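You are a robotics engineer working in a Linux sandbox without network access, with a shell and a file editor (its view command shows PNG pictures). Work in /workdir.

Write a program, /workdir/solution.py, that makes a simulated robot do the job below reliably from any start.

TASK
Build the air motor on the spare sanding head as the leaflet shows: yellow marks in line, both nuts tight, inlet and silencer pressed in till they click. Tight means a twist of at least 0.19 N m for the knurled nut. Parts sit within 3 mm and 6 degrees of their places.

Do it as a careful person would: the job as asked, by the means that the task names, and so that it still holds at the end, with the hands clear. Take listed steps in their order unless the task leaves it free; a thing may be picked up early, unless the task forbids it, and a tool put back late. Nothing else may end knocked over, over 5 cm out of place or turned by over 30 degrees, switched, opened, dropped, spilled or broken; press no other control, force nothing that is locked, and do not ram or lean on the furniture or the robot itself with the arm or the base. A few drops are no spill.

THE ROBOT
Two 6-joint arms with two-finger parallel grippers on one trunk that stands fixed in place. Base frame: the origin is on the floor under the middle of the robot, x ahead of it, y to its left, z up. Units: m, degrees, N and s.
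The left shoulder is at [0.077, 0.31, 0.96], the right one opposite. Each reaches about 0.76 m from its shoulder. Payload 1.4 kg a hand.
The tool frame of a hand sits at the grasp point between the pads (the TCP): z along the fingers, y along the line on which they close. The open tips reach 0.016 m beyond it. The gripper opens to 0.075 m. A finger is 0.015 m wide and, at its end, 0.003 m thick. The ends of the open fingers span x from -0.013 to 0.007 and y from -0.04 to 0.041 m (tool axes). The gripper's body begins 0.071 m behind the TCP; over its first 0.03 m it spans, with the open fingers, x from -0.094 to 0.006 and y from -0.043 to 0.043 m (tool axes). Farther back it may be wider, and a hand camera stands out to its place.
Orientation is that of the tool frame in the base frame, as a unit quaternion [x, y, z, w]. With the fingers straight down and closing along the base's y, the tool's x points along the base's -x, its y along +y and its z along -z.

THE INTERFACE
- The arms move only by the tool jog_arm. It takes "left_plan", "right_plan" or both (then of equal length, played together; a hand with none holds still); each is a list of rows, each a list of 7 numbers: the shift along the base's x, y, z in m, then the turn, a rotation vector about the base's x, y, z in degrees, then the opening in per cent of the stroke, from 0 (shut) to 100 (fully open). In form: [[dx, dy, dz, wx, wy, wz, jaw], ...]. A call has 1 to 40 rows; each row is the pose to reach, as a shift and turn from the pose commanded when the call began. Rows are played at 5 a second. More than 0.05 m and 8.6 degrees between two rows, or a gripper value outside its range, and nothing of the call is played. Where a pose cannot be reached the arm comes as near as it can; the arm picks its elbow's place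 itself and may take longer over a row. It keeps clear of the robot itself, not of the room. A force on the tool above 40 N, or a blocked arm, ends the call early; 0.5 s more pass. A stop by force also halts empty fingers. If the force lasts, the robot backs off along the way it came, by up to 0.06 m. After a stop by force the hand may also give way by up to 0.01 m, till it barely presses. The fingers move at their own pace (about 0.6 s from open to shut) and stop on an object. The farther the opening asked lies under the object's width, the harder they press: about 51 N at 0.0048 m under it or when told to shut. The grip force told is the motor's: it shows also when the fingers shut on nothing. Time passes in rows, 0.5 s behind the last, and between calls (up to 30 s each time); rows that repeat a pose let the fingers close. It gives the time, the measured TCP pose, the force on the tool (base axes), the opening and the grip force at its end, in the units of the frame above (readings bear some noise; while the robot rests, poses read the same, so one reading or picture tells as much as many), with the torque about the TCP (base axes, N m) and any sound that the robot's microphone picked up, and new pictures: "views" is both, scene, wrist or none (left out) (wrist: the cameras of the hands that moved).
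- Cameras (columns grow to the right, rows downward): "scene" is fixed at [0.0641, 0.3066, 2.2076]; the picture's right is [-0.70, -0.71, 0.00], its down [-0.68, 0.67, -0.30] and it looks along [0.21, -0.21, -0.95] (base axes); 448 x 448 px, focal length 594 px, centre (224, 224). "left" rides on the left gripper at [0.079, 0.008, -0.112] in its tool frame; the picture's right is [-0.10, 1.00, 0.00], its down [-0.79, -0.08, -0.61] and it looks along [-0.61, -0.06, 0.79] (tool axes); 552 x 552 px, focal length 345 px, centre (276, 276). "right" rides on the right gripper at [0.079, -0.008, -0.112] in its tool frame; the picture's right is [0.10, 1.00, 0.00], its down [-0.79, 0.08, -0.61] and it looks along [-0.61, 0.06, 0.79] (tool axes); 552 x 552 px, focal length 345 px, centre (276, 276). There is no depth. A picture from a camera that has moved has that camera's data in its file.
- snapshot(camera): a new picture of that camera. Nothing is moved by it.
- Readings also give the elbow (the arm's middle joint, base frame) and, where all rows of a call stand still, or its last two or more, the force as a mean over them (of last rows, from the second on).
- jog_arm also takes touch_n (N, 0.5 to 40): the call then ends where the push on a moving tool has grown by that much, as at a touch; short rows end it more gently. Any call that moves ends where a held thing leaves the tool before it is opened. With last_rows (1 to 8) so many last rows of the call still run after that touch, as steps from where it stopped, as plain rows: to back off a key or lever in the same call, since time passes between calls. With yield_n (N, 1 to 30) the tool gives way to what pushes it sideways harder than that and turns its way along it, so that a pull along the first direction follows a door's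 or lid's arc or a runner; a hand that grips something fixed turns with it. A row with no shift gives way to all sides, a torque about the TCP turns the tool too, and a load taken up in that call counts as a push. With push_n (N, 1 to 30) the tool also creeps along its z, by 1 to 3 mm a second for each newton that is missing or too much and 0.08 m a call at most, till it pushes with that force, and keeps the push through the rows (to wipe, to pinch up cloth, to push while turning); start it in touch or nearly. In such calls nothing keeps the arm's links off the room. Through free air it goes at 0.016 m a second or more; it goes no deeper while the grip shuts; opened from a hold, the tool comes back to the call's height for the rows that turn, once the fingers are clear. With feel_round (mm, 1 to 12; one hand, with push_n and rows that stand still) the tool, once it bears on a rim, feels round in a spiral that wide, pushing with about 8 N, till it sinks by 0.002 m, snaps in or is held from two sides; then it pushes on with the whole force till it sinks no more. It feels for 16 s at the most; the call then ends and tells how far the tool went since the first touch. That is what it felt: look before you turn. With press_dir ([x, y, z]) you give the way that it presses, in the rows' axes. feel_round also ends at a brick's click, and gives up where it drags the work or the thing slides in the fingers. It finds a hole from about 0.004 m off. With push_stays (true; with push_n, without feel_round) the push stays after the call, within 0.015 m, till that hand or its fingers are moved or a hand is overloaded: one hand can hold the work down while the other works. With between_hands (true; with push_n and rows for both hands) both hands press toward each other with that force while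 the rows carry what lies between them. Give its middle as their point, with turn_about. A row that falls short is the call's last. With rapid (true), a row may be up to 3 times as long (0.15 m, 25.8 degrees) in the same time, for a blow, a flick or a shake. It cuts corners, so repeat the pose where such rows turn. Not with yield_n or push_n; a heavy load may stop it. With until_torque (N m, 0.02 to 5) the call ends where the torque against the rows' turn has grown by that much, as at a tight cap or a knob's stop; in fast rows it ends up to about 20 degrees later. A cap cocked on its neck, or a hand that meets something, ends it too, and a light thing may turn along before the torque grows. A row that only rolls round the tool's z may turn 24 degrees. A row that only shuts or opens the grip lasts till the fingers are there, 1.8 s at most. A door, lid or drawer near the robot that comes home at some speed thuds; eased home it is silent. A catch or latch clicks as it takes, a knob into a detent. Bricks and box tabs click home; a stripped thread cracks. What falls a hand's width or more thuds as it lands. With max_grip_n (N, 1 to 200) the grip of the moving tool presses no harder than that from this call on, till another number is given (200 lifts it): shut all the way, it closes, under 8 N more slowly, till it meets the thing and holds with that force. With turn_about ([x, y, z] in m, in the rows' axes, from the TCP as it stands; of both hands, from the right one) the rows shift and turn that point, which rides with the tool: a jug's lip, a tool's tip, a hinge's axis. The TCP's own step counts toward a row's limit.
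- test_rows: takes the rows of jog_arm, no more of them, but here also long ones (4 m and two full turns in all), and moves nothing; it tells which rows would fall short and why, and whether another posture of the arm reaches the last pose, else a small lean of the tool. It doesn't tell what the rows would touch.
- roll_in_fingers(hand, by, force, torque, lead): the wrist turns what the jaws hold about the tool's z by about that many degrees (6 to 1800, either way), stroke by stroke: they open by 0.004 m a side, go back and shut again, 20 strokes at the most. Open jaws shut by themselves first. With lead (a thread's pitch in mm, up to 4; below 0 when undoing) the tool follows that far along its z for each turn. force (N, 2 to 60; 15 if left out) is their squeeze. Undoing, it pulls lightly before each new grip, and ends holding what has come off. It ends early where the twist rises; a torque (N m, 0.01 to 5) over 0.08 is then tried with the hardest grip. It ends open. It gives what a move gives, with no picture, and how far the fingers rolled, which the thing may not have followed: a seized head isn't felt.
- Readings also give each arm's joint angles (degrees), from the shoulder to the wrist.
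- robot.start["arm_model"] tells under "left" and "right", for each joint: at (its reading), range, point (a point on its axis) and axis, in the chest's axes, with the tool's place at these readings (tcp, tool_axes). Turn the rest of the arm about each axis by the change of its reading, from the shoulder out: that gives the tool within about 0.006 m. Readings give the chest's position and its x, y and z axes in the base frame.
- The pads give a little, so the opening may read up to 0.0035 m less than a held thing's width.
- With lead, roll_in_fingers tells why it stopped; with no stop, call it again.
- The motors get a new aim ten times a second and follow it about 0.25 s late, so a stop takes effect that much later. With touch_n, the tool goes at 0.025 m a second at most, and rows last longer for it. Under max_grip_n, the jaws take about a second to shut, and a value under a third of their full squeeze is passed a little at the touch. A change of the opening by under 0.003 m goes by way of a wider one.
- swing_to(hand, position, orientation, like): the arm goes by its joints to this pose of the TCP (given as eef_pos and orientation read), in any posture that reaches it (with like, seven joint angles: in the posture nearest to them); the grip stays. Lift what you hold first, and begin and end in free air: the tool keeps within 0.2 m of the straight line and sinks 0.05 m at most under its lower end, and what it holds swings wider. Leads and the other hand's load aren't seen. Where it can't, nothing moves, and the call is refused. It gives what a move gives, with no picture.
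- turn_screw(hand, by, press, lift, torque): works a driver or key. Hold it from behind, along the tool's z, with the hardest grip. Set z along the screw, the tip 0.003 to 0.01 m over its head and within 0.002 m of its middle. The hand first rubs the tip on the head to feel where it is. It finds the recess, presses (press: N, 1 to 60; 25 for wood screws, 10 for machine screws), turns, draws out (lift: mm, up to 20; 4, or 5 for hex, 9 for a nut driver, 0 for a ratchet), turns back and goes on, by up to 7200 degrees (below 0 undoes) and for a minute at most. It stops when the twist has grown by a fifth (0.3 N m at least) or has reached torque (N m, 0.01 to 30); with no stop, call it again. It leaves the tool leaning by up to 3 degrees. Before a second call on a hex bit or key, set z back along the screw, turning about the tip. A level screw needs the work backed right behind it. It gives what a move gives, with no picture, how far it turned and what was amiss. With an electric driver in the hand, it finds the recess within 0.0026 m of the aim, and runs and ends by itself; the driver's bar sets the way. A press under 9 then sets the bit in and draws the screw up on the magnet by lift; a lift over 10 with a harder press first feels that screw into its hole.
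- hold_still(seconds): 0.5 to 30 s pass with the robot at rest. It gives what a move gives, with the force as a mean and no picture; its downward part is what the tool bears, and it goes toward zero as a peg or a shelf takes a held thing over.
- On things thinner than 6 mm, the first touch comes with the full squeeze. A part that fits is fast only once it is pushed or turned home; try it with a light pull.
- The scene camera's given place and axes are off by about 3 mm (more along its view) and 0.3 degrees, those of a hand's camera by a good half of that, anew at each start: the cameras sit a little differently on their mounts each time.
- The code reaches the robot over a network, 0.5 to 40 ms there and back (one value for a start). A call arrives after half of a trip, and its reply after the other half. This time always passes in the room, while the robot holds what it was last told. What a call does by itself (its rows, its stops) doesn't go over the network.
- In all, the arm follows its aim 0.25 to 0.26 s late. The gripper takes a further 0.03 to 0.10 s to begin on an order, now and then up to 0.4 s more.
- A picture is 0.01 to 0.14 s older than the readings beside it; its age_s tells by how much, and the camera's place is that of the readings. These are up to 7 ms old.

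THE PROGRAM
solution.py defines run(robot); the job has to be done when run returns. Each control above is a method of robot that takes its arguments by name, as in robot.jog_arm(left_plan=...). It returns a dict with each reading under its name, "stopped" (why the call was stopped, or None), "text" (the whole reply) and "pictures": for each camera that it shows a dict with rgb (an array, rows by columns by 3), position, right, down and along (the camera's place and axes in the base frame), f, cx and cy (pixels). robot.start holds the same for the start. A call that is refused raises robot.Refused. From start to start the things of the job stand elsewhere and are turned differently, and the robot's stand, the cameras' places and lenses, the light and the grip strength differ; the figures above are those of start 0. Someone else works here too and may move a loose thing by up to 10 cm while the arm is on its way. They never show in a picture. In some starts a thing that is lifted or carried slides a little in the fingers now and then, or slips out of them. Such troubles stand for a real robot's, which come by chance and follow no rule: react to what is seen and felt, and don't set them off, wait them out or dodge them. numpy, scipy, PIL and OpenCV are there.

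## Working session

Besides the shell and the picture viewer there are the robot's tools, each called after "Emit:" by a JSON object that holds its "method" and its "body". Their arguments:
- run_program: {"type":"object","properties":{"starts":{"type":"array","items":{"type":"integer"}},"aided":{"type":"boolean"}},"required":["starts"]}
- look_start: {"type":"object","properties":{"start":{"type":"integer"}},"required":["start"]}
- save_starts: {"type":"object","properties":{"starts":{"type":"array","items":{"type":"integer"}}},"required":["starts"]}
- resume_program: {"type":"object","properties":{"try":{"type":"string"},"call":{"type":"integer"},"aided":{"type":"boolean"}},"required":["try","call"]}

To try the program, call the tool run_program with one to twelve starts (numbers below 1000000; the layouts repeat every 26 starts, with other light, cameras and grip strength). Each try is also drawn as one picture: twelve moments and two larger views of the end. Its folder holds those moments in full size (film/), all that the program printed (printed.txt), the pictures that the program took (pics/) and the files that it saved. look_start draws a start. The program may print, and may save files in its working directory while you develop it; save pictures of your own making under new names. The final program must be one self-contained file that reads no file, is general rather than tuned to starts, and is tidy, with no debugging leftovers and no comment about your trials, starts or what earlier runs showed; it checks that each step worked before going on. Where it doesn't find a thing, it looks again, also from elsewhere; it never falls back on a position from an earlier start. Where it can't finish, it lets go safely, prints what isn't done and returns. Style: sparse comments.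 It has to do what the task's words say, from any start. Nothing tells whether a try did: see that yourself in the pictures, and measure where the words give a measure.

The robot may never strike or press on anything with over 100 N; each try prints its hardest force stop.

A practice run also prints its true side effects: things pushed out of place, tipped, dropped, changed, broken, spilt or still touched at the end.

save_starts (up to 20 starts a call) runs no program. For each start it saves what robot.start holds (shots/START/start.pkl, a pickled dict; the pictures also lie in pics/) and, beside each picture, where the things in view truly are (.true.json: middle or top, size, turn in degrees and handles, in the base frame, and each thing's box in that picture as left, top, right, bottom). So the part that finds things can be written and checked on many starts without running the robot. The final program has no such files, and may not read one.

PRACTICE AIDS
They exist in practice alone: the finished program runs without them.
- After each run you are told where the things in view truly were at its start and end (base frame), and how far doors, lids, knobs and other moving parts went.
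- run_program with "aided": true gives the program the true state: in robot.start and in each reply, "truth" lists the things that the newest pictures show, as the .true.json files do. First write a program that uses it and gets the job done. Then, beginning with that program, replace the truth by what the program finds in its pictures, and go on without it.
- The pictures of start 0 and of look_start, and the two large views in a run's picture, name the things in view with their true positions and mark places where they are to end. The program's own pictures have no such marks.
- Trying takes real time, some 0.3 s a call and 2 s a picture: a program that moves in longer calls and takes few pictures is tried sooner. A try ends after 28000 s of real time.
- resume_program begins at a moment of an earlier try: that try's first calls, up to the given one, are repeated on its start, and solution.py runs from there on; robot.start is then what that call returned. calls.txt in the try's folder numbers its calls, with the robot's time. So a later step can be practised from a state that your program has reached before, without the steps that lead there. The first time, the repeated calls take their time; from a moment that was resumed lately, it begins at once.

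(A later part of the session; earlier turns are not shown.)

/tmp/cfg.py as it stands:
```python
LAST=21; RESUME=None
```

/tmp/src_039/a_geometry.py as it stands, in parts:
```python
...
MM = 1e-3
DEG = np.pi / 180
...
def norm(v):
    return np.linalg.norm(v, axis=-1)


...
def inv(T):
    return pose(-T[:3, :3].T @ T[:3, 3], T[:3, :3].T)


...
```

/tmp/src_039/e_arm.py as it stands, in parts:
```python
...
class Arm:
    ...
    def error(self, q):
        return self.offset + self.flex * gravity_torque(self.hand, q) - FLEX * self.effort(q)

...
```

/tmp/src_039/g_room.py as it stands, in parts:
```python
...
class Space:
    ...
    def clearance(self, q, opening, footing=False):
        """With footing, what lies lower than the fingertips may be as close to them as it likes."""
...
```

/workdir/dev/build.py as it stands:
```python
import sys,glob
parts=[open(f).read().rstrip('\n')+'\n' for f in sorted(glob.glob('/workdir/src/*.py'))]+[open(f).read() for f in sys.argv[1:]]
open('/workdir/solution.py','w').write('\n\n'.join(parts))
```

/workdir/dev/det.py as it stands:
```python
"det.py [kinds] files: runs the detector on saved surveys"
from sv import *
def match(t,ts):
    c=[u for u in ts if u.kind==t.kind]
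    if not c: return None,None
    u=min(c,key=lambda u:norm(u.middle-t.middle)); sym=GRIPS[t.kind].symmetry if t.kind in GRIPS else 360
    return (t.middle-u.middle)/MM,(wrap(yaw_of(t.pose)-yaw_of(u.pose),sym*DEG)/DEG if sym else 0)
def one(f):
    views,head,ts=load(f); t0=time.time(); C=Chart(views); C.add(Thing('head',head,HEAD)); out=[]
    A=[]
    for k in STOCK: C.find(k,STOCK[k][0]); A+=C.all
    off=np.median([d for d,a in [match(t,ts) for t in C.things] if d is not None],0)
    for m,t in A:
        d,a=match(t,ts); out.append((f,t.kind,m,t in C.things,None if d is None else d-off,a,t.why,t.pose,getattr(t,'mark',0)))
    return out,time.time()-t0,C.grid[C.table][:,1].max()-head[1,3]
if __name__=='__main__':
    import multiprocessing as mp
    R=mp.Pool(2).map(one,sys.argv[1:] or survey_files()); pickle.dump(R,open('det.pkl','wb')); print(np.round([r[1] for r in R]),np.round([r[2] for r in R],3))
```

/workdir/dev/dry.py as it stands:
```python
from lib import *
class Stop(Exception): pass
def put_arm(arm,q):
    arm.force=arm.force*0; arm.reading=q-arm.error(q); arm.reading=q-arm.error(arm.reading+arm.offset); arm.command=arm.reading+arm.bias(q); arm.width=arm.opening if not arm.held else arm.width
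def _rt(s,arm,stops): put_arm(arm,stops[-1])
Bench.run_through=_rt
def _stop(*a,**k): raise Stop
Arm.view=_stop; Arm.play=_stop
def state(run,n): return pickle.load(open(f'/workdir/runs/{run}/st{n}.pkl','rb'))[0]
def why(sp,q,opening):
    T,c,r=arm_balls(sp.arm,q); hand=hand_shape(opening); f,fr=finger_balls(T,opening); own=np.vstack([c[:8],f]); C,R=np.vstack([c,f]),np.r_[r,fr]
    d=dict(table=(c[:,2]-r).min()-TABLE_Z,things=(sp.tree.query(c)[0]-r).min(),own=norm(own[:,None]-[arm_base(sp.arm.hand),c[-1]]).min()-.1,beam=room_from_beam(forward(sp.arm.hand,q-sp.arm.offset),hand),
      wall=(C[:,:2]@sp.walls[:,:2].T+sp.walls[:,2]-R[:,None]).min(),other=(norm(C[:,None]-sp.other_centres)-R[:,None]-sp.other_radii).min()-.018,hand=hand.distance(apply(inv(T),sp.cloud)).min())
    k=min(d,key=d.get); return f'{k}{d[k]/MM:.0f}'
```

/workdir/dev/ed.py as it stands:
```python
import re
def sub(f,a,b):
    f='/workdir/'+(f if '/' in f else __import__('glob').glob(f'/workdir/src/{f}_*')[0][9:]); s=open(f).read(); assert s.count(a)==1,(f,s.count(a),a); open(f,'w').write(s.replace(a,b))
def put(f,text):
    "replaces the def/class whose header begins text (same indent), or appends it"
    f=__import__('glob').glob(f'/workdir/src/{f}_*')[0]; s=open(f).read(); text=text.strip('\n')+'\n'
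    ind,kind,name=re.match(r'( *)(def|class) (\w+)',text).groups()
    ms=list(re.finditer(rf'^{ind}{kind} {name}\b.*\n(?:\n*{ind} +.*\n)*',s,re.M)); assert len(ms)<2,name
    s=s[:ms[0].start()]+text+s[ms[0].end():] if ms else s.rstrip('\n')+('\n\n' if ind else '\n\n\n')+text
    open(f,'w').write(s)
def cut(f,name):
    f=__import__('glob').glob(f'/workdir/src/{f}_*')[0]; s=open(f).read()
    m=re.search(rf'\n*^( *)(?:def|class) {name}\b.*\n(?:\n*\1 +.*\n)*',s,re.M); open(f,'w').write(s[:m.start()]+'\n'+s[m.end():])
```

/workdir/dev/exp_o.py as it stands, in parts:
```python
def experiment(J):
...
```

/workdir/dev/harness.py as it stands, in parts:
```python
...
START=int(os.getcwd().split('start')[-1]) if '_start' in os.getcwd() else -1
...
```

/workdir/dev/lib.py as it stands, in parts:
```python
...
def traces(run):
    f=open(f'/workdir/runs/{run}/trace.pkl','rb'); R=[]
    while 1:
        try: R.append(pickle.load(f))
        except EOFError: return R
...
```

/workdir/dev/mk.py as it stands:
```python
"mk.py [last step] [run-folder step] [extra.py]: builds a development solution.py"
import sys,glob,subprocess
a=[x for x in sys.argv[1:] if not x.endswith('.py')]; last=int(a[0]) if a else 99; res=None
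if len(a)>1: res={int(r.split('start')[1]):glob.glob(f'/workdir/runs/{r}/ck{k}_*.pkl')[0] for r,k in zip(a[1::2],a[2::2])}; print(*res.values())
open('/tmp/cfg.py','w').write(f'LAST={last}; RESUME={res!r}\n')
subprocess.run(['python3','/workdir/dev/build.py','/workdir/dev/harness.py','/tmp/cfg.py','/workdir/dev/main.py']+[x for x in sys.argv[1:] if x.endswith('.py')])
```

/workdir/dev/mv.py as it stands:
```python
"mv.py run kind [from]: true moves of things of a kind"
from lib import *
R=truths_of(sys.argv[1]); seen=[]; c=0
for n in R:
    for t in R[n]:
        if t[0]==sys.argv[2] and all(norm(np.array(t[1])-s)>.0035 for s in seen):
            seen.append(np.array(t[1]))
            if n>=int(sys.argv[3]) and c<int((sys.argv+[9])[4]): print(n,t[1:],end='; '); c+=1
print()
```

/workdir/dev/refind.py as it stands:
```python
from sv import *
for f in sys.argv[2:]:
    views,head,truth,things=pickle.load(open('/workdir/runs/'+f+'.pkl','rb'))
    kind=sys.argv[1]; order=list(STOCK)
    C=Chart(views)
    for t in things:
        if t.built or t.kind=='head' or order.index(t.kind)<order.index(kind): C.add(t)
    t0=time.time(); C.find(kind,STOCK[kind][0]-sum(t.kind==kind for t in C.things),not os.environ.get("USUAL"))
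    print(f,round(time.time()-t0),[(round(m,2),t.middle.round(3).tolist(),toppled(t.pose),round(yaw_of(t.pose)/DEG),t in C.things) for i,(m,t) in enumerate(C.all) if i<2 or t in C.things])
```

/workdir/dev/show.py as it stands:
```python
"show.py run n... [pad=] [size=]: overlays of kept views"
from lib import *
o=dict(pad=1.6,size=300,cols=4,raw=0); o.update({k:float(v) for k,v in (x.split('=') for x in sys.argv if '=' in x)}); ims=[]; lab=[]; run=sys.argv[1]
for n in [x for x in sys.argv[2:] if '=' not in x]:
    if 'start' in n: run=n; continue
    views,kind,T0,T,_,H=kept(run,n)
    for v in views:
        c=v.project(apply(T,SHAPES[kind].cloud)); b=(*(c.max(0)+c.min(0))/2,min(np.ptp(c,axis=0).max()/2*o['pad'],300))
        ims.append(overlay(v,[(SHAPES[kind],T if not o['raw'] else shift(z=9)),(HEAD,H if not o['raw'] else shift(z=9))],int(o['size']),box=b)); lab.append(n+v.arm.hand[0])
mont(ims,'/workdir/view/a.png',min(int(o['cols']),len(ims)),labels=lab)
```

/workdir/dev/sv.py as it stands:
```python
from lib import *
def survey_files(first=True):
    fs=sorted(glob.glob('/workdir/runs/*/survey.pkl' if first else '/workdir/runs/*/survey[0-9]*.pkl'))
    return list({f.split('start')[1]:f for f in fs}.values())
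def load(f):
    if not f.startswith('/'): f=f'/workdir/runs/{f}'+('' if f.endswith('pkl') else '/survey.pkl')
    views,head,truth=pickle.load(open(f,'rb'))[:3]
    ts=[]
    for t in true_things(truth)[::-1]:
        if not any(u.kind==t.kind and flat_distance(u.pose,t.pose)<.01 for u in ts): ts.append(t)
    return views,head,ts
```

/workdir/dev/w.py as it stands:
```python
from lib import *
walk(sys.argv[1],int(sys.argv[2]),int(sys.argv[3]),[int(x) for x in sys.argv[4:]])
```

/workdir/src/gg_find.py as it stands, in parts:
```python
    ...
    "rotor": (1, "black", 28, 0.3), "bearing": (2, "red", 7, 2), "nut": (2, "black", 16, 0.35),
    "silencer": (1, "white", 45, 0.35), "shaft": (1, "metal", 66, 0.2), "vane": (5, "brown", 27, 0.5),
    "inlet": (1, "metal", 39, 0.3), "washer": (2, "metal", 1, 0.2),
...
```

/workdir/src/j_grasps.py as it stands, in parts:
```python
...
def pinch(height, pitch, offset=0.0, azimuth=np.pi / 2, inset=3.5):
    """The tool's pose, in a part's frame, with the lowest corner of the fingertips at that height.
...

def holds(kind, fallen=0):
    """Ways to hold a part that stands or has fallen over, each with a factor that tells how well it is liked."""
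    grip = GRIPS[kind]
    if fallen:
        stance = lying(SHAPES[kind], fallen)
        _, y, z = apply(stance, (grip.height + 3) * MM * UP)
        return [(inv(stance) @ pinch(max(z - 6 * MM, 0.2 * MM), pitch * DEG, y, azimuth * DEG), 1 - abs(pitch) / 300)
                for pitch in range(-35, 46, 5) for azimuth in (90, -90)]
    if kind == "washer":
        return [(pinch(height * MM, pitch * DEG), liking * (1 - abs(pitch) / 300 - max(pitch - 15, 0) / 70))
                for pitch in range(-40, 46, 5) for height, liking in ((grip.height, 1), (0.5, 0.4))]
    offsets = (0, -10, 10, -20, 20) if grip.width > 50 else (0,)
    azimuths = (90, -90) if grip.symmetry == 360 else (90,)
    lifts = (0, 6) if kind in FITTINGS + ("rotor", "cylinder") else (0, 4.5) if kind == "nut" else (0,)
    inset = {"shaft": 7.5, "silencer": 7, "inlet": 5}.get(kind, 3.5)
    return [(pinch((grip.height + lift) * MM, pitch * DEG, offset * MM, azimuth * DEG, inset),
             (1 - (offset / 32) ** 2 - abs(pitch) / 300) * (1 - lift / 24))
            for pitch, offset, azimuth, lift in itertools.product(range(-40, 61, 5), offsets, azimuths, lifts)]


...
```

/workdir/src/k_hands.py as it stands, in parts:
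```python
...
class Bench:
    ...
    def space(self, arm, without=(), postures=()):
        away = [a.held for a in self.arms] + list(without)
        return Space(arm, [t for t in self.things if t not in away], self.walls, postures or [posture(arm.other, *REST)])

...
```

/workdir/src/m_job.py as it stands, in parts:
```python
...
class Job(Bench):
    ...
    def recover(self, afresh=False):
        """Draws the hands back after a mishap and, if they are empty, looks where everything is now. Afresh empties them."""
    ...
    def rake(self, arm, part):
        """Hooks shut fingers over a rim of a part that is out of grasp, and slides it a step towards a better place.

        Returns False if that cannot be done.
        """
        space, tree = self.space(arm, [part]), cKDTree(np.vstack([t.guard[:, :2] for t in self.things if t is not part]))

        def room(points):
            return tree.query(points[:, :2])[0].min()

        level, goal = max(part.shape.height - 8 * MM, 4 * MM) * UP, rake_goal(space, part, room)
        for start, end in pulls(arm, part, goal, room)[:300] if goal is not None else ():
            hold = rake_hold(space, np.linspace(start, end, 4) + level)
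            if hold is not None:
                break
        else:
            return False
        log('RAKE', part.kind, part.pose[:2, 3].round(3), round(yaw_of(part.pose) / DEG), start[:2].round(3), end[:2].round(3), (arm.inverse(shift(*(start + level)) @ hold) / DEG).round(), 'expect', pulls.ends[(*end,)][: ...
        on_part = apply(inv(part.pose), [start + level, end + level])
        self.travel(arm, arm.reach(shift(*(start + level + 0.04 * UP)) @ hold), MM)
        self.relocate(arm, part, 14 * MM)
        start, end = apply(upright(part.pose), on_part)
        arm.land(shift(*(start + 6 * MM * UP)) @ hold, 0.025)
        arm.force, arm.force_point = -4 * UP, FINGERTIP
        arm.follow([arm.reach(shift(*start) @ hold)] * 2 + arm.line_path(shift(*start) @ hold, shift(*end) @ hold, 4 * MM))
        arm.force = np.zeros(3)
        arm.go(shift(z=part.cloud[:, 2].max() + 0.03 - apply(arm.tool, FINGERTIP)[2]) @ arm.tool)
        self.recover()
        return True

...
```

```bash
cd /workdir/dev; sed -i 's/(round(m,2),t.middle.round(3).tolist(),toppled(t.pose),/(float(round(m,2)),t.middle.round(3).tolist(),toppled(t.pose),"E"*bool(on_edge(kind,t.pose)),/; s/if i<2 or/if i<4 or/' refind.py; sed -i 's/C.find(k,STOCK\[k\]\[0\])/C.find(k,STOCK[k][0],False)/' det.py;  python3 refind.py vane 039_start124/survey388 039_start124/survey489 039_start123/survey373 032_start60/survey342 2>&1 | cut -c1-420; python3 mv.py 039_start123 vane 325 4; grep -l "('vane', .*90)" ../runs/03*/log.txt; python3 mk.py 9 039_start126 4; cat main.py; tail -30 harness.py
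```

```text
039_start124/survey388 6 [(1.0, [0.58, 0.303, 0.763], 90, 'E', 82, True), (0.98, [0.58, 0.303, 0.763], 90, 'E', -83, False), (0.91, [0.584, 0.306, 0.759], 90, '', -174, False), (0.87, [0.584, 0.312, 0.759], 90, '', 4, False)]
039_start124/survey489 4 [(0.91, [0.588, 0.301, 0.763], 90, 'E', 98, True), (0.9, [0.588, 0.301, 0.763], 90, 'E', 89, False), (0.84, [0.592, 0.303, 0.759], 90, '', -170, False), (0.84, [0.592, 0.303, 0.759], 90, '', 10, False)]
039_start123/survey373 0 [(1.04, [0.547, 0.409, 0.761], 0, '', 77, True), (0.99, [0.579, 0.408, 0.761], 0, '', 78, True), (0.26, [0.516, 0.411, 0.761], 0, '', 86, False), (0.26, [0.484, 0.413, 0.761], 0, '', 86, False)]
032_start60/survey342 3 [(1.0, [0.408, 0.378, 0.761], 0, '', 92, True), (1.0, [0.376, 0.378, 0.761], 0, '', 93, True), (1.0, [0.344, 0.377, 0.761], 0, '', 92, True), (0.99, [0.44, 0.379, 0.761], 0, '', 91, True), (0.67, [0.401, 0.354, 0.773], 0, '', 0, True)]
326 ([0.453, 0.037, 0.858], [0.843, 0.872], -40.0); 329 ([0.427, 0.057, 0.835], [0.82, 0.85], 145.0); 329 ([0.445, 0.034, 0.835], [0.82, 0.85], -71.0); 381 ([0.549, 0.408, 0.8], [0.786, 0.815], -94.0); 
../runs/035_start42/log.txt
../runs/035_start80/log.txt
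../runs/039_start124/log.txt
/workdir/runs/039_start126/ck4_164.pkl
import traceback
def run(robot):
    global ROBOT,JOB
    if RESUME:
        JOB,first=pickle.load(open(RESUME[START] if len(RESUME)>1 else [*RESUME.values()][0],'rb')); ROBOT=Counted(robot,JOB.arms[0].robot.n)
        for a in JOB.arms: a.robot=ROBOT; a.__dict__.setdefault('berth',0)
        for t in JOB.things: t.shape.__dict__.setdefault('tint',None)
    else:
        ROBOT=Counted(robot); JOB=Job(ROBOT); JOB.survey(); first=0
    t0=time.time()
    try:
        if 'experiment' in globals(): return experiment(JOB)
        for i,step in list(enumerate([*JOB.steps().values(),lambda:0]))[first:LAST+1]:
            pickle.dump((JOB,i),open(f'ck{i}_{ROBOT.n}.pkl','wb'))
            if i<LAST: log("STEP",i,round(time.time()-t0),ROBOT.last.get("time_s") if "last" in ROBOT.__dict__ else 0,level=0); JOB.carry_out(step)
    except Exception as e:
        print('step',locals().get('i'),ROBOT.n,''.join(traceback.format_exc().splitlines(True)[-(1 if isinstance(e,Failure) else 5):])); log(traceback.format_exc())
    if LAST>20: JOB.stand_back()
    print('real',round(time.time()-t0),'cpu',round(time.process_time()),'calls',ROBOT.n)
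def _shape_reduce(s,p):
    for k,v in [('head',HEAD),*SHAPES.items()]:
        if v is s: return _named_shape,(k,)
    return object.__reduce_ex__(s,p)
Shape.__reduce_ex__=_shape_reduce
import types
_m=types.ModuleType('sol'); sys.modules['sol']=_m
for _k,_v in list(globals().items()):
    if (isinstance(_v,type) or _k=='_named_shape') and _v.__module__==_view_state.__module__: _v.__module__='sol'; setattr(_m,_k,_v)

def wrench(arm): return np.r_[arm.reply[arm.hand+'_force'],arm.reply[arm.hand+'_ft_torque']]
def weigh(arm):
    T=arm.tool; out=[]
    for z in (.04,0,.04,0):
        arm.go(shift(z=z)@T,.01); out.append(np.r_[wrench(arm),jacobian(arm.hand,arm.reading).T@wrench(arm),arm.command-arm.reading])
    pickle.dump(out,open('wr.pkl','ab')); log('  weigh',arm.held.kind,np.array(out)[:,2],np.mean(out,0)[:3].round(1))
def keep_survey(job,views,missing):
    pickle.dump((views,job.head,list(ROBOT.truth.values()),job.things),open(f'survey{ROBOT.n}.pkl','wb'))
    log('STOCK missing',missing,[(t.kind,round(float(t.merit),2),round(tilt_of(t.pose)/DEG)) for t in job.things if not t.built and t.kind not in('head','leaflet') and (t.merit<.78 or tilt_of(t.pose)>.1)],level=0)

def trace(arm,before,part,options):
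    r=arm.reply
    with open('trace.pkl','ab') as f: pickle.dump(dict(n=ROBOT.n,h=arm.hand,r0=before,c0=arm.command,c=np.array([c for c,_ in part]),r=arm.reading,off=arm.offset,w=wrench(arm),force=arm.force,fp=arm.force_point,width=arm.width,by=sys._getframe(2).f_code.co_name,reply={k:v for k,v in r.items() if k not in('pictures','truth')},opt=options),f)
import os
START=int(os.getcwd().split('start')[-1]) if '_start' in os.getcwd() else -1

def extra(arm): return [l for l in arm.reply['text'].split('\n') if not l.startswith(('left_','right_','chest','time')) and 'joints allow' not in l]

def dump_state():
    import traceback; log(traceback.format_exc().replace('\n',' | '),level=4); pickle.dump((JOB,0),open(f'st{ROBOT.n}.pkl','wb'))
```

```bash
cd /workdir/dev; cat mk.py; for r in 035_start42 035_start80; do for n in $(grep "('vane', [0-9.]*, 90)" ../runs/$r/log.txt | cut -d' ' -f2 | head -2); do python3 refind.py vane $r/survey$n | cut -c1-400; done; done
```

```text
"mk.py [last step] [run-folder step] [extra.py]: builds a development solution.py"
import sys,glob,subprocess
a=[x for x in sys.argv[1:] if not x.endswith('.py')]; last=int(a[0]) if a else 99; res=None
if len(a)>1: res={int(r.split('start')[1]):glob.glob(f'/workdir/runs/{r}/ck{k}_*.pkl')[0] for r,k in zip(a[1::2],a[2::2])}; print(*res.values())
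open('/tmp/cfg.py','w').write(f'LAST={last}; RESUME={res!r}\n')
subprocess.run(['python3','/workdir/dev/build.py','/workdir/dev/harness.py','/tmp/cfg.py','/workdir/dev/main.py']+[x for x in sys.argv[1:] if x.endswith('.py')])
035_start42/survey375 6 [(1.07, [0.581, 0.326, 0.761], 0, '', 81, True), (1.03, [0.644, 0.326, 0.761], 0, '', 81, True), (1.01, [0.613, 0.326, 0.761], 0, '', 81, True), (0.79, [0.555, -0.368, 0.753], 90, 'E', 94, False)]
035_start42/survey462 7 [(1.03, [0.58, 0.327, 0.761], 0, '', 76, True), (1.0, [0.645, 0.326, 0.761], 0, '', 82, True), (0.96, [0.614, 0.326, 0.761], 0, '', 89, True), (0.57, [0.558, -0.402, 0.753], 90, 'E', -86, False)]
035_start80/survey297 5 [(1.08, [0.568, 0.274, 0.759], 90, '', 97, True), (1.08, [0.568, 0.274, 0.759], 90, '', -83, False), (1.06, [0.589, 0.274, 0.761], 0, '', 87, True), (1.05, [0.651, 0.279, 0.761], 0, '', 89, True), (0.92, [0.617, 0.276, 0.761], 0, '', 96, True)]
```

```bash
cd /workdir/dev; python3 - <<'E'
from ed import *
sub('dev/mk.py',"glob.glob(f'/workdir/runs/{r}/ck{k}_*.pkl')[0] for","((f'/workdir/runs/{r}/st'+k.split('@')[1]+'.pkl',int(k.split('@')[0])) if '@' in k else (glob.glob(f'/workdir/runs/{r}/ck{k}_*.pkl')[0],None)) for")
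sub('dev/main.py',"JOB,first=pickle.load(open(RESUME[START] if len(RESUME)>1 else [*RESUME.values()][0],'rb'));","_f,_k=RESUME[START] if len(RESUME)>1 else [*RESUME.values()][0]; JOB,first=pickle.load(open(_f,'rb')); first=first if _k is None else _k;")
sub('dev/main.py',"        if 'experiment' in globals(): return experiment(JOB)\n","        if 'experiment' in globals(): return experiment(JOB)\n        if RESUME and _k is not None: JOB.recover()\n")
sub('gg','"vane": (5, "brown", 27, 0.5)','"vane": (5, "brown", 27, 0.35)')
E
python3 refind.py vane 035_start42/survey375 035_start80/survey297 039_start124/survey388 039_start124/survey489 | cut -c1-330; python3 mk.py 5 039_start126 4@308; sed -n '306,310p' ../runs/039_start126/calls.txt | cut -c1-100
```

```text
035_start42/survey375 6 [(1.07, [0.581, 0.326, 0.761], 0, '', 81, True), (1.03, [0.644, 0.326, 0.761], 0, '', 81, True), (1.01, [0.613, 0.326, 0.761], 0, '', 81, True), (0.72, [0.555, -0.368, 0.753], 90, 'E', 94, False)]
035_start80/survey297 6 [(1.06, [0.589, 0.274, 0.761], 0, '', 87, True), (1.05, [0.651, 0.279, 0.761], 0, '', 89, True), (1.0, [0.568, 0.274, 0.759], 90, '', 97, True), (1.0, [0.568, 0.274, 0.759], 90, '', -83, False), (0.92, [0.617, 0.276, 0.761], 0, '', 96, True)]
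039_start124/survey388 6 [(0.93, [0.58, 0.303, 0.763], 90, 'E', 82, True), (0.91, [0.58, 0.303, 0.763], 90, 'E', -83, False), (0.82, [0.584, 0.306, 0.759], 90, '', -174, False), (0.78, [0.584, 0.312, 0.759], 90, '', 4, False)]
039_start124/survey489 7 [(0.84, [0.588, 0.301, 0.763], 90, 'E', 98, True), (0.83, [0.588, 0.301, 0.763], 90, 'E', 89, False), (0.75, [0.592, 0.303, 0.759], 90, '', -170, False), (0.74, [0.592, 0.303, 0.759], 90, '', 10, False)]
('/workdir/runs/039_start126/st308.pkl', 4)
306 554.2 s jog_arm
307 554.9 s swing_to
308 555.7 s swing_to
309 558.6 s jog_arm
310 561.4 s jog_arm
```

Emit:
{"method": "resume_program", "body": {"try": "039_start126", "call": 308, "aided": true}}

```text
start 126: the program ran to its end; ended at 845 s after 163 calls; force stops 0; side effects: none; picture: runs/040_start126/film.png
truly, at the start (base frame, m): ball bearing middle [0.515, 0.232, 0.744], turned 114.0 degrees; ball bearing middle [0.549, -0.147, 0.744], turned 91.0 degrees; motor shaft middle [0.603, 0.33, 0.781], turned -93.0 degrees; end plate middle [0.418, 0.3, 0.745], turned -69.0 degrees; end plate middle [0.451, -0.192, 0.745], turned 25.0 degrees; rotor middle [0.578, 0.171, 0.755], turned -160.0 degrees; motor cylinder middle [0.799, 0.366, 0.755], turned 37.0 degrees; vane middle [0.501, 0.384, 0.761], turned -93.0 degrees; vane middle [0.533, 0.382, 0.761], turned -93.0 degrees; vane middle [0.565, 0.381, 0.761], turned -93.0 degrees; vane middle [0.597, 0.379, 0.761], turned -93.0 degrees; vane middle [0.629, 0.377, 0.761], turned -93.0 degrees; motor cover middle [0.637, -0.216, 0.754], turned -95.0 degrees; washer middle [0.409, -0.308, 0.757], turned -82.0 degrees; washer middle [0.415, -0.352, 0.757], turned -82.0 degrees;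 knurled nut middle [0.548, -0.216, 0.749], turned 36.0 degrees
truly, at the end (base frame, m): ball bearing middle [0.549, -0.147, 0.744], turned 91.0 degrees; motor shaft middle [0.54, -0.002, 0.833], turned -112.0 degrees; end plate middle [0.54, -0.002, 0.815], turned -90.0 degrees; end plate middle [0.451, -0.192, 0.745], turned 25.0 degrees; rotor middle [0.54, -0.002, 0.835], turned 109.0 degrees; motor cylinder middle [0.54, -0.002, 0.835], turned -89.0 degrees; vane middle [0.467, 0.388, 0.761], turned -86.0 degrees; vane middle [0.499, 0.391, 0.761], turned -86.0 degrees; vane middle [0.532, 0.393, 0.761], turned -86.0 degrees; motor cover middle [0.637, -0.216, 0.754], turned -95.0 degrees; washer middle [0.409, -0.308, 0.757], turned -82.0 degrees; washer middle [0.415, -0.352, 0.757], turned -82.0 degrees; knurled nut middle [0.548, -0.216, 0.749], turned 36.0 degrees; knurled nut middle [0.521, -0.44, 0.749], turned -141.0 degrees; air inlet middle [0.657, -0.403, 0.762], turned -103.0 degrees; silencer middle [0.442, -0.214, 0.774], turned 166.0 degrees
real 326 cpu 120 calls 471
```

```bash
cd /workdir/dev; ./lg 040_start126 300 500 2 | grep -v " land" | cut -c1-120 | head -24; python3 mv.py 040_start126 cylinder 300 8; python3 mv.py 039_start126 block 0 8;  python3 mk.py 10 039_start124 9@347
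```

```text
344 STOCK missing ['cylinder'] []
394 STOCK missing [] [('cylinder', .95, 90)]
394 STEP 4 173 680.0
394 ASIDE cylinder [.589 .174 .769] [.4 .21] left 1.98
396 relocate cylinder [2.2 -1.7 -.2 .2 -.3 -.1] .9 100
398 relocate cylinder [-.1 .9 1. -.1 -.2 -.1] .88 100
398 pick miss [.6 1.9 -1.6] [.3 .1 .1]
400 relocate cylinder [.2 -.8 0 -.1 0 -.1] .83 100
400 pick miss [-1.5 1.1 -.6] [.1 .4 0]
401 width 29.9 41.2 45.6
443 STOCK missing [] []
443 FETCH cylinder [.393 .207 .74] left .95 pitch 45
445 relocate cylinder [2.4 -1.6 .7 -.1 -.1 .3] .75 206
447 relocate cylinder [.7 1.1 .4 0 -.1 .1] .76 206
447 pick miss [1.3 0 1.9] [0 -.7 0]
449 relocate cylinder [.1 -1.1 .1 0 0 -.4] .71 206
449 pick miss [0 .1 -1.5] [.1 -.2 -.4]
450 width 58.0 11.8 44.4
458 held [0 -.3 .2 -.3 .1 -.3] .78 355
458 engage [.3 -2.1 -9.1 -.1 -.1 -.6] .2
462 held [.1 0 -.1 .5 -.1 .3] .8 354
462 engage [.8 -.5 7.6 -.7 -.4 .6] .2
463 slide [.3 1. 38.1 .1 -.2 .1] 40
464 slide [-.9 -.7 18.6 -.1 -.1 0] 16
309 ([0.585, 0.158, 0.769], [0.74, 0.798], -26.0); 402 ([0.585, 0.157, 0.806], [0.777, 0.835], -26.0); 403 ([0.391, 0.199, 0.81], [0.777, 0.842], -26.0); 404 ([0.391, 0.196, 0.772], [0.74, 0.805], -27.0); 406 ([0.396, 0.206, 0.766], [0.74, 0.792], -27.0); 407 ([0.395, 0.206, 0.755], [0.74, 0.77], -27.0); 451 ([0.396, 0.205, 0.796], [0.78, 0.811], -27.0); 453 ([0.54, 0.0, 0.919], [0.904, 0.935], -90.0); 
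4 ([0.564, 0.359, 0.754], [0.74, 0.768], -93.0); 168 ([0.533, 0.37, 0.754], [0.74, 0.768], -86.0); 
('/workdir/runs/039_start124/st347.pkl', 9)
```

Emit:
{"method": "resume_program", "body": {"try": "039_start124", "call": 347, "aided": true}}

```text
start 124: the program ran to its end; ended at 1369 s after 367 calls; force stops 0; side effects: none; picture: runs/041_start124/film.png
truly, at the start (base frame, m): ball bearing middle [0.297, -0.102, 0.744], turned 64.0 degrees; ball bearing middle [0.299, -0.011, 0.744], turned 40.0 degrees; motor shaft middle [0.568, 0.247, 0.781], turned -85.0 degrees; end plate middle [0.308, 0.243, 0.745], turned -12.0 degrees; end plate middle [0.292, -0.403, 0.745], turned 18.0 degrees; rotor middle [0.331, 0.098, 0.755], turned 108.0 degrees; motor cylinder middle [0.468, 0.109, 0.755], turned -158.0 degrees; vane middle [0.461, 0.287, 0.761], turned -85.0 degrees; vane middle [0.493, 0.29, 0.761], turned -85.0 degrees; vane middle [0.525, 0.292, 0.761], turned -85.0 degrees; vane middle [0.557, 0.295, 0.761], turned -85.0 degrees; vane middle [0.588, 0.297, 0.761], turned -85.0 degrees; motor cover middle [0.509, -0.303, 0.754], turned -90.0 degrees; washer middle [0.447, -0.402, 0.757], turned -94.0 degrees; washer middle [0.444, -0.445, 0.757], turned -94.0 degrees; knurled nut middle [0.275, -0.292, 0.749], turned 141.0 degrees
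truly, at the end (base frame, m): ball bearing middle [0.299, -0.011, 0.744], turned 40.0 degrees; motor shaft middle [0.44, -0.1, 0.833], turned -138.0 degrees; end plate middle [0.308, 0.243, 0.745], turned -12.0 degrees; end plate middle [0.44, -0.101, 0.815], turned -89.0 degrees; rotor middle [0.44, -0.1, 0.835], turned 82.0 degrees; motor cylinder middle [0.44, -0.101, 0.835], turned -90.0 degrees; motor cover middle [0.509, -0.303, 0.754], turned -90.0 degrees; washer middle [0.447, -0.402, 0.757], turned -94.0 degrees; washer middle [0.444, -0.445, 0.757], turned -94.0 degrees; knurled nut middle [0.275, -0.292, 0.749], turned 141.0 degrees; knurled nut middle [0.338, -0.481, 0.749], turned -45.0 degrees; air inlet middle [0.429, -0.232, 0.762], turned -104.0 degrees; silencer middle [0.435, -0.545, 0.764], turned -168.0 degrees; leaflet middle [0.746, -0.155, 0.873], turned -92.0 degrees; parts board middle [0.513, -0.429, 0.75], turned -94.0 degrees; vane block middle [0.519, 0.275, 0.754], turned -87.0 degrees
the vane is not seen in the fingers; trying again
the vane is not where it was; trying again
the vane did not go in; trying again
the vane is not where it was; trying again
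the vane is not in its slot; trying again
step 9 714 sol.Failure: the arms came too close to each other

real 746 cpu 142 calls 714
```

```bash
cd /workdir/dev; ./lg 041_start124 340 800 2 | grep -v " land\| mate" | cut -c1-110 | head -90; python3 mv.py 041_start124 vane 348 30
```

```text
353 rotor -3 [1. 1. 1. 1. .13] [0 0 0 .01 .01]
388 STOCK missing [] [('vane', .93, 90), ('inlet', .76, 0)]
388 STEP 9 69 693.1
388 ASIDE vane [.581 .289 .763] [.43 .41] left .61
391 relocate vane [1.9 -.3 .3 0 -.1 3.2] .93 58
394 relocate vane [-.2 -.1 -.2 0 .1 -.3] .82 58
394 pick miss [.6 .2 -4.3] [-.1 .5 -.3]
397 relocate vane [-.7 -.9 .3 0 .1 .6] .8 58
397 pick miss [-2.2 -.5 -.2] [-.1 .2 .6]
399 pick miss [-1. 2.1 -1.3] [-.1 .5 .2]
400 pick miss [1.2 .9 1.6] [-.2 0 .1]
401 pick miss [-.2 -3.3 .2] [-.1 .3 0]
403 width 1.9 8.1 32.2
414 rotor -3 [1. 1. 1. 1. 0] [0 .01 0 .01 0]
449 STOCK missing [] [('vane', .96, 90), ('inlet', .77, 90)]
449 DETOUR vane [.445 .384 .741] [.42 .4] 90 left 1.58
451 relocate vane [-1. -.7 2.9 0 0 -.4] .86 65
453 relocate vane [.2 -.4 .1 0 0 -.2] .85 65
453 pick miss [1.6 1.2 -.4] [-.1 0 -.2]
455 relocate vane [.3 -.4 .1 0 0 0] .85 65
455 pick miss [-.4 -.4 -.3] [-.2 .1 .1]
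457 touch -1.1 [.04 .84 -.55]
458 width 9.8 .0 33.6
465 relocate vane [-1.9 -.7 2.1 0 0 -.1] .85 65
466 FETCH vane [.418 .399 .744] left 1.5 pitch -10
468 relocate vane [-.3 1.1 0 0 0 .3] .95 65
470 relocate vane [0 -.5 .5 0 0 -.3] .84 65
470 pick miss [2. .1 -.9] [-.1 -.2 -.3]
472 relocate vane [.1 -.2 .4 0 0 .3] .85 65
472 pick miss [.5 2.5 .8] [.1 -.2 .4]
473 pick miss [-1.2 -.5 .5] [-.1 -.2 -.2]
475 touch -1.2 [.3 -.04 -.95]
476 width 9.6 .1 33.1
482 held [3.9 -.1 3.1 .3 -2.1 0] .58 91
482 engage [-1.1 -1.7 -4.1 -.6 2. -1.5] .5
486 held [-7.9 -.1 .6 .2 -4.4 -.1] .45 82
486 engage [-6.8 -2.3 -6.9 -.6 4.4 -18.] .7
490 held [4. .2 -3.7 0 25.2 .6] .53 87
490 engage [7.5 .3 -4. 2.6 -24.4 19.4] 2.4
495 held [.3 0 -.7 -.1 .3 0] .32 73
495 TROUBLE the vane is not seen in the fingers
502 rotor -2 [1. 1. 1. 1. .22] [0 .16 0 .14 0]
509 relocate vane [-5.5 .8 0 0 0 .7] .17 65
509 TROUBLE the vane is not where it was
513 rotor -3 [1. 1. 1. 1. .14] [.01 0 0 0 .01]
548 STOCK missing [] [('vane', 1.03, 90), ('inlet', .8, 90)]
548 DETOUR vane [.508 .081 .741] [.42 .07] 90 left 1.61
550 relocate vane [-.3 .2 2.1 0 0 -.1] .86 65
552 relocate vane [-1.3 .1 .8 0 0 .2] .85 65
552 pick miss [.6 2.5 -1.2] [-.1 -.2 .2]
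554 relocate vane [-.7 0 .4 0 0 -.1] .83 65
554 pick miss [.9 1.4 .2] [.3 -.2 0]
556 touch -1.9 [.84 -.03 -.54]
557 width 9.5 .1 33.2
564 relocate vane [-.8 .1 2.2 0 0 -.2] .86 65
565 FETCH vane [.418 .069 .744] left 1.52 pitch -10
567 relocate vane [-.5 -.3 -.6 0 .1 -.5] .98 65
569 relocate vane [.1 .2 .1 0 0 .2] .85 65
569 pick miss [1.8 1.3 -1.8] [-.1 .1 .2]
571 relocate vane [0 -.2 .1 0 0 0] .86 65
571 pick miss [1.3 .7 2.] [0 -.2 .2]
572 pick miss [.1 .9 -.1] [.1 -.2 0]
574 touch -.0 [.25 .18 -.95]
575 width 9.4 -.2 39.6
581 held [.6 -.2 2.8 .1 -4. 0] .61 86
581 engage [-4.2 -1.1 -8.5 -.7 4. -10.6] .5
585 held [-.1 .2 .2 0 -.2 .2] .52 42
585 engage [-1.3 -.7 .7 -.3 -.1 -6.9] 1.2
589 held [-1.1 -.1 2.2 .2 -1. .2] .82 33
589 engage [1.8 .4 -.2 -.3 .6 6.6] 2.8
594 held [-.4 -.1 .6 .1 -.9 -.1] .38 79
594 engage [-2.8 -1.6 -12.3 -.1 1. -11.6] 3.2
599 held [-.2 0 1. .1 -1. -.1] .46 69
599 engage [-1.3 -1.9 -9.3 -.1 1.3 -11.1] 3.0
603 held [-.6 0 1.1 .2 -.3 -.3] .5 58
603 engage [-2.3 -1.3 .4 0 .2 -6.1] 2.5
607 held [-.2 -.1 .1 .1 -.2 0] .85 34
607 engage [-1.5 1.8 -.8 .4 .2 -5.6] 1.1
611 held [2.4 .3 -4. -.2 2.2 .2] .72 71
611 engage [8.9 -3.6 .5 -.7 -1.7 5.] .5
615 held [-.7 -.1 1.2 .1 -.9 .2] .48 64
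615 engage [-5. 1.1 .5 -.7 .6 -.4] 1.9
619 held [-.1 0 .2 .1 -.2 .1] .85 33
619 engage [2.4 -2.7 .9 -.2 0 6.] 1.2
620 TROUBLE the vane did not go in
626 rotor 1 [1. 1. 1. 1. .12] [0 .05 0 .1 0]
633 relocate vane [-1.6 3.2 0 0 0 .4] .15 65
633 TROUBLE the vane is not where it was
637 rotor 1 [1. 1. 1. 1. .16] [0 0 0 0 .01]
672 STOCK missing [] [('vane', 1.06, 90), ('inlet', .78, 90)]
348 ([0.582, 0.304, 0.761], [0.756, 0.767], -1.0); 353 ([0.427, -0.11, 0.835], [0.82, 0.85], -148.0); 353 ([0.428, -0.093, 0.835], [0.82, 0.85], 141.0); 353 ([0.454, -0.103, 0.835], [0.82, 0.85], 177.0); 353 ([0.444, -0.088, 0.835], [0.82, 0.85], -112.0); 402 ([0.585, 0.305, 0.765], [0.76, 0.771], 3.0); 404 ([0.585, 0.304, 0.806], [0.801, 0.812], -5.0); 406 ([0.43, 0.394, 0.784], [0.779, 0.79], 2.0); 407 ([0.434, 0.397, 0.745], [0.74, 0.75], 3.0); 410 ([0.444, 0.397, 0.741], [0.74, 0.743], -178.0); 459 ([0.443, 0.397, 0.78], [0.778, 0.782], -178.0); 460 ([0.429, 0.397, 0.777], [0.775, 0.778], 90.0); 461 ([0.433, 0.399, 0.742], [0.74, 0.743], 90.0); 476 ([0.429, 0.398, 0.742], [0.74, 0.743], 90.0); 477 ([0.429, 0.398, 0.782], [0.781, 0.784], 90.0); 479 ([0.438, -0.122, 0.913], [0.898, 0.928], 105.0); 480 ([0.441, -0.118, 0.869], [0.855, 0.884], 105.0); 484 ([0.44, -0.118, 0.864], [0.85, 0.879], 104.0); 492 ([0.445, -0.119, 0.915], [0.901, 0.93], 105.0); 493 ([0.439, -0.115, 0.868], [0.852, 0.883], 105.0); 498 ([0.439, -0.117, 0.922], [0.906, 0.937], 105.0); 499 ([0.28, 0.308, 0.979], [0.973, 0.986], 91.0); 504 ([0.519, 0.08, 0.79], [0.776, 0.803], 91.0); 505 ([0.523, 0.081, 0.753], [0.74, 0.767], 92.0); 507 ([0.525, 0.08, 0.741], [0.74, 0.743], 91.0); 558 ([0.525, 0.081, 0.784], [0.782, 0.785], 91.0); 559 ([0.43, 0.079, 0.779], [0.777, 0.781], 135.0); 560 ([0.431, 0.078, 0.741], [0.74, 0.743],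 135.0); 577 ([0.43, 0.078, 0.783], [0.781, 0.784], 135.0); 578 ([0.442, -0.118, 0.917], [0.902, 0.931], 105.0); 
```

```bash
cd /workdir/dev; python3 w.py 041_start124 477 484; python3 show.py 041_start124 482 486 581 594 pad=2.2 size=330 cols=4
```

```text
477 l follow 7 [  2.  499.7  43.2] [ 11  57  65  68   2 -11] [-0.6 -1.  -3.4] 9.6 
478 r follow 17 [  16.9 -176.8  178.2] [-2 34 72 77 24 94] [-0.1 -0.4 -0.6] 75.3 
479 l follow 35 [ -0.8 -20.7 187.1] [-66  50  71  14  76  46] [ 0.2 -1.9 -0.1] 9.6 
480 l follow 9 [  2.3 -16.3 143.5] [-65  54  75   7  76  45] [ 0.2 -0.1 -0.1] 9.6 
483 l follow 8 [  1.3 -15.  143.5] [-65  53  76   8  73  45] [0.1 3.  0.2] 9.6 
484 l rub 37 [  2.4 -16.3 138.8] [-65  53  75   8  73  45] [-0.1 -0.6  1.3] 9.6 
```

View /workdir/view/a.png

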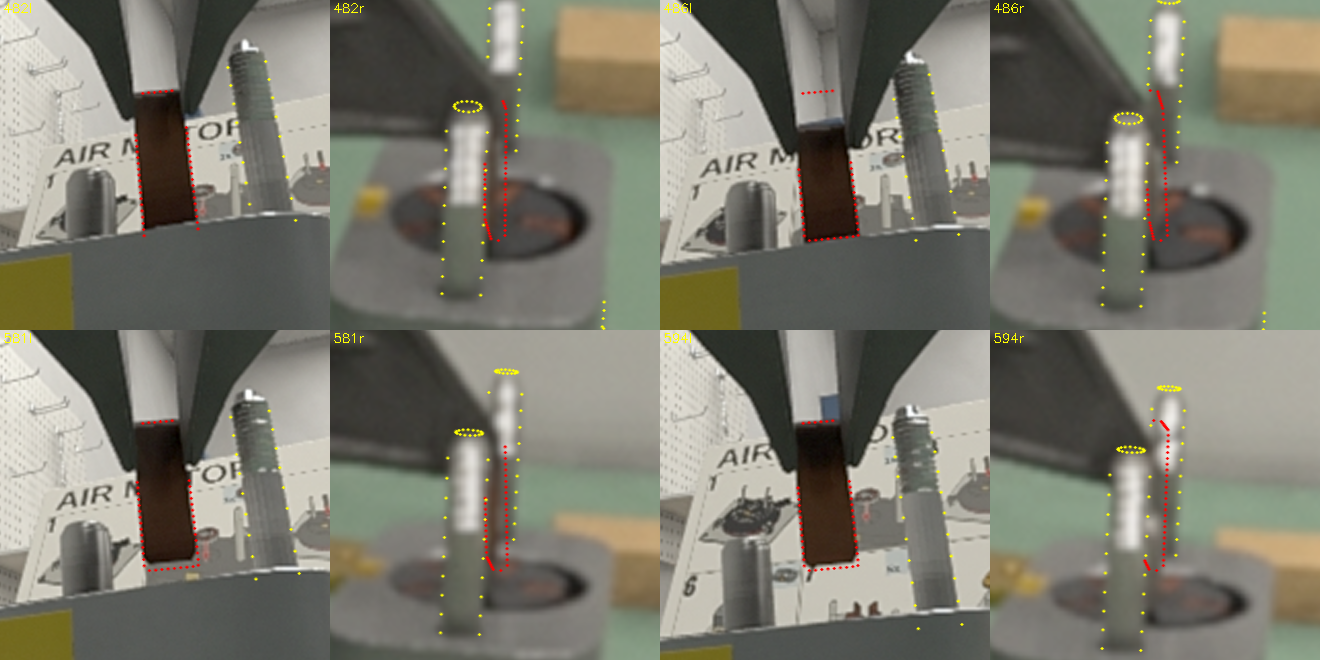

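```bash
cd /workdir/dev; grep -h "DETOUR vane" ../runs/0[34]*/log.txt -H | sed 's#../runs/##; s#/log.txt##' | cut -c1-100; ./lg 035_start80 290 400 1 | grep -v "pick miss\|rotor\|slide" | cut -c1-100 | head -24; python3 w.py 039_start126 164 170; python3 mv.py 039_start126 cylinder 160 4
```

```text
032_start63:0 285 DETOUR vane [0.405 0.228 0.744] [0.41 0.08] left 1.52
032_start64:0 261 DETOUR vane [0.405 0.27 0.746] [0.27 0.16] left 1.7
035_start80:0 384 DETOUR vane [0.554 0.272 0.758] [0.42 0.29] True left 1.32
037_start90:0 316 DETOUR vane [0.433 0.266 0.746] [0.51 0.12] 0 left 1.55
037_start98:0 300 DETOUR vane [0.588 0.295 0.747] [0.35 0.08] 0 left 1.8
039_start124:0 343 DETOUR vane [0.587 0.297 0.747] [0.43 0.14] 0 left 1.56
039_start124:0 489 DETOUR vane [0.589 0.318 0.759] [0.42 0.4] 90 left 0.56
039_start124:0 548 DETOUR vane [0.592 0.318 0.759] [0.42 0.4] 90 left 0.63
041_start124:0 449 DETOUR vane [0.445 0.384 0.741] [0.42 0.4] 90 left 1.58
041_start124:0 548 DETOUR vane [0.508 0.081 0.741] [0.42 0.07] 90 left 1.61
297 STOCK missing [] [('vane', 1.08, 90)]
297 FETCH vane [.589 .274 .746] left 1.52 pitch 45
304 width 10.1 28.7
310 engage [5. 2. -14.2 .2 -2.2 1.7]
314 engage [.1 -1.4 .6 0 -.7 .6]
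318 engage [.4 1.5 .2 .3 -.8 1.4]
322 engage [-3.7 -1.3 10.9 .2 1. 5.]
330 inspect [.2 -.4 .5 .8 .6 .3] .81 22
332 STEP 7 550 None
332 FETCH vane [.618 .275 .745] left 1.13 pitch 50
339 width 9.7 31.2
344 engage [-.8 1.4 -9.9 .5 3.7 .8]
348 engage [1.6 -1.3 14.2 0 -1.2 -2.1]
356 inspect [0 -.5 .8 1.1 .1 0] .86 22
358 STEP 8 620 None
358 FETCH vane [.654 .279 .745] left 1.49 pitch 45
365 width 10.0 29.8
370 engage [2.6 -.3 -9.3 .8 1.1 -1.4]
374 engage [.9 -1.7 4. -.1 -.6 2.4]
382 inspect [0 -.1 -.7 .1 .1 0] .24 18
384 STEP 9 689 None
384 DETOUR vane [.554 .272 .758] [.42 .29] True left 1.32
391 width 9.5 29.8
399 FETCH vane [.417 .293 .744] left 1.7 pitch -25
165 l follow 24 [241.3 377.3  62.3] [  5  72  55   0  -9 -97] [0.6 1.3 0. ] 0.1 
167 l follow 8 [245.2 376.3  33. ] [  5  76  53  -4  -9 -96] [ 1.3  0.4 -0.9] 0.1 
168 l follow 37 [144.9 431.7  17.6] [  14   60   92  -23  -19 -102] [ 5.9 -1.4  1. ] 0.1 
169 l follow 6 [145.7 430.7  60.2] [  14   54   93  -18  -19 -102] [ 4.9  0.2 -2. ] 0.1 
170 r follow 13 [-250.4 -306.8  245.5] [ -2  -6 105  72   0   2] [-0.1  0.1  0.3] 74.6 
168 ([0.762, 0.38, 0.755], [0.74, 0.77], 36.0); 210 ([0.682, 0.365, 0.755], [0.74, 0.77], 31.0); 255 ([0.681, 0.364, 0.791], [0.776, 0.806], 31.0); 256 ([0.573, 0.219, 0.789], [0.773, 0.805], -2.0); 
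```

```bash
cd /workdir/dev; cat ../src/jj_rake.py | sed -n '/def rake_hold/,$p'; ./lg 035_start80 399 430 1 | grep -v "pick miss\|rotor\|slide" | cut -c1-100 | head -7; ./lg 037_start90 316 345 1 | grep -v "pick miss\|rotor\|slide" | cut -c1-100 | head -5;  ./lg 037_start98 300 330 1 | grep -v "pick miss\|rotor\|slide" | cut -c1-100 | head -5; python3 - <<'E'
from dry import *
J=pickle.load(open('/workdir/runs/039_start126/ck4_164.pkl','rb'))[0]
a=J.arms[0]; R={r['n']:r for r in traces('039_start126')}
part=[t for t in J.things if t.kind=='cylinder'][0]; sp=J.space(a,[part])
q0=R[167]['r']; q1=R[168]['r']
for s in np.linspace(0,1,9):
    r=q0+(q1-q0)*s; q=r+a.error(r+a.offset); print(round(sp.clearance(q,0,True),2),why(sp,q,0),end='; ')
E
```

```text
def rake_hold(space, points):
    """How the hand, lying on its side, reaches the far points with shut fingers as steeply as it can; None if it cannot."""
    best = 0.0, None
    for pitch, side, yaw in itertools.product(range(30, 71, 5), (1, -1), (12, -5, 30)):
        hold = tool_turn(heading(space.arm, points[0]) - side * yaw * DEG, pitch * DEG) @ rot_z(side * np.pi / 2) @ shift(*-FINGERTIP)
        postures = [space.arm.inverse(shift(*point) @ hold) for point in points]
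        score = min(STEADY_ELBOW, *(q[2] for q in postures)) / DEG - pitch / 5
        if score > best[0] and min(map(space.arm.margin, postures)) > 0:
            clear = min(space.clearance(q, 0, footing=True) for q in postures)
            best = max(best, ((score + 20 * min(clear - 1.2, 0)) * (clear > 0.5), hold), key=lambda option: option[0])
    return best[1]
399 FETCH vane [.417 .293 .744] left 1.7 pitch -25
407 width 9.3 36.6
413 engage [-10.1 .2 -9.8 -.4 16.2 -2.7]
417 engage [8.5 -.8 .1 .3 -14.7 1.4]
421 engage [-.1 -2.5 14.6 .1 -1.5 .9]
429 inspect [-.1 0 .5 .2 -.1 0] .75 16
316 STEP 9 642 None
316 DETOUR vane [.433 .266 .746] [.51 .12] 0 left 1.55
323 width 10.0 33.2
331 FETCH vane [.508 .12 .74] right 1.36 pitch 50
336 width 9.8 33.1
300 STEP 9 584 None
300 DETOUR vane [.588 .295 .747] [.35 .08] 0 left 1.8
308 width 9.8 29.2
316 FETCH vane [.351 .079 .739] right 1.82 pitch 20
321 width 9.6 30.5
4.0 hand34; 4.0 hand26; 2.8 hand17; 1.49 hand9; 1.54 hand8; 0.27 hand1; 1.17 hand7; -0.01 hand-0; 0.98 hand6; 
```

```bash
cd /workdir/dev; python3 - <<'E'
from ed import *
sub('j','''        return [(inv(stance) @ pinch(max(z - 6 * MM, 0.2 * MM), pitch * DEG, y, azimuth * DEG), 1 - abs(pitch) / 300)
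                for pitch in range(-35, 46, 5) for azimuth in (90, -90)]
''','''        found = [(inv(stance) @ pinch(max(z - 6 * MM, 0.2 * MM), pitch * DEG, y, azimuth * DEG), 1 - abs(pitch) / 300)
                 for pitch in range(-35, 46, 5) for azimuth in (90, -90)]
        return [(hold, liking * (overview(hold) if kind == "vane" else 1)) for hold, liking in found]
''')
sub('j','''def holds(kind''','''def overview(hold):
    """How well the hand's camera still looks down on the motor when it holds an upright part so."""
    return np.interp(np.arctan2(-hold[2, 0], -hold[2, 2]) / DEG, (60, 72), (1, 0.15))


def holds(kind''')
sub('m','np.linspace(start, end, 4) + level','np.linspace(start, end, 2 + int(norm(end - start) / 0.012)) + level')
E
cat plan.py | head -50; python3 mk.py 10 041_start124 9@509
```

```text
"dry planning of all steps on true layouts"
from lay import *
import dry, lib
from dry import put_arm
OUT=[]
def lg(*a,level=1,keep=None):
    if a[0] in('RAKE','DETOUR','ASIDE') or a[0]=='FETCH' and a[4]<.75: OUT.append(' '.join(' '.join(str(x).split()) for x in (a if V else a[:2]+a[3:5]*(a[0]=='FETCH'))).replace('0.','.'))
lib.log=lg; V=os.environ.get('V')
def pick(s,part,g): g.arm.held=part; g.arm.in_hand=inv(g.tool)@part.pose
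def put_down(s,arm,place): arm.held.pose=place.best(s.space(arm),inv(arm.in_hand),5)[1]; arm.held=None
TR=[]
def travel(s,*a,**k): raise dry.Stop
_r=Job.rake
def rake(s,arm,part):
    try: return _r(s,arm,part)
    except dry.Stop: part.pose=s.expect; TR.append(Thing(part.kind,part.pose)); return True
def insert(s,place):
    arm=s.fetch(place); p=arm.held; p.pose=place.pose; p.built=True; arm.held=None
    if p.kind=='rotor': p.pose=p.pose@rot_z(-88*DEG)
    if p.kind=='vane':
        for t in s.built('rotor')+s.built('vane'): t.pose=place.onward[0]@t.pose
    raise dry.Stop
Job.pick,Job.put_down,Job.rake,Job.travel,Job.insert=pick,put_down,rake,travel,insert
def run_plan(J):
    OUT.clear(); TR.clear()
    for i,st in enumerate(J.steps().values()):
        try: st()
        except dry.Stop: pass
        except Failure as e: OUT.append(f'FAIL {i} {e}'); break
    return ('\n   ' if V else '; ').join(OUT)
if __name__=='__main__':
    ims=[]
    for s in [int(x) for x in sys.argv[1:]] or range(26):
        t=time.time(); r=run_plan(fake(s)); print(s,round(time.time()-t),r,flush=True); ims.append(topview(fake(s),TR,400))
    mont(ims,'/workdir/view/a.png',3)
('/workdir/runs/041_start124/st509.pkl', 9)
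```

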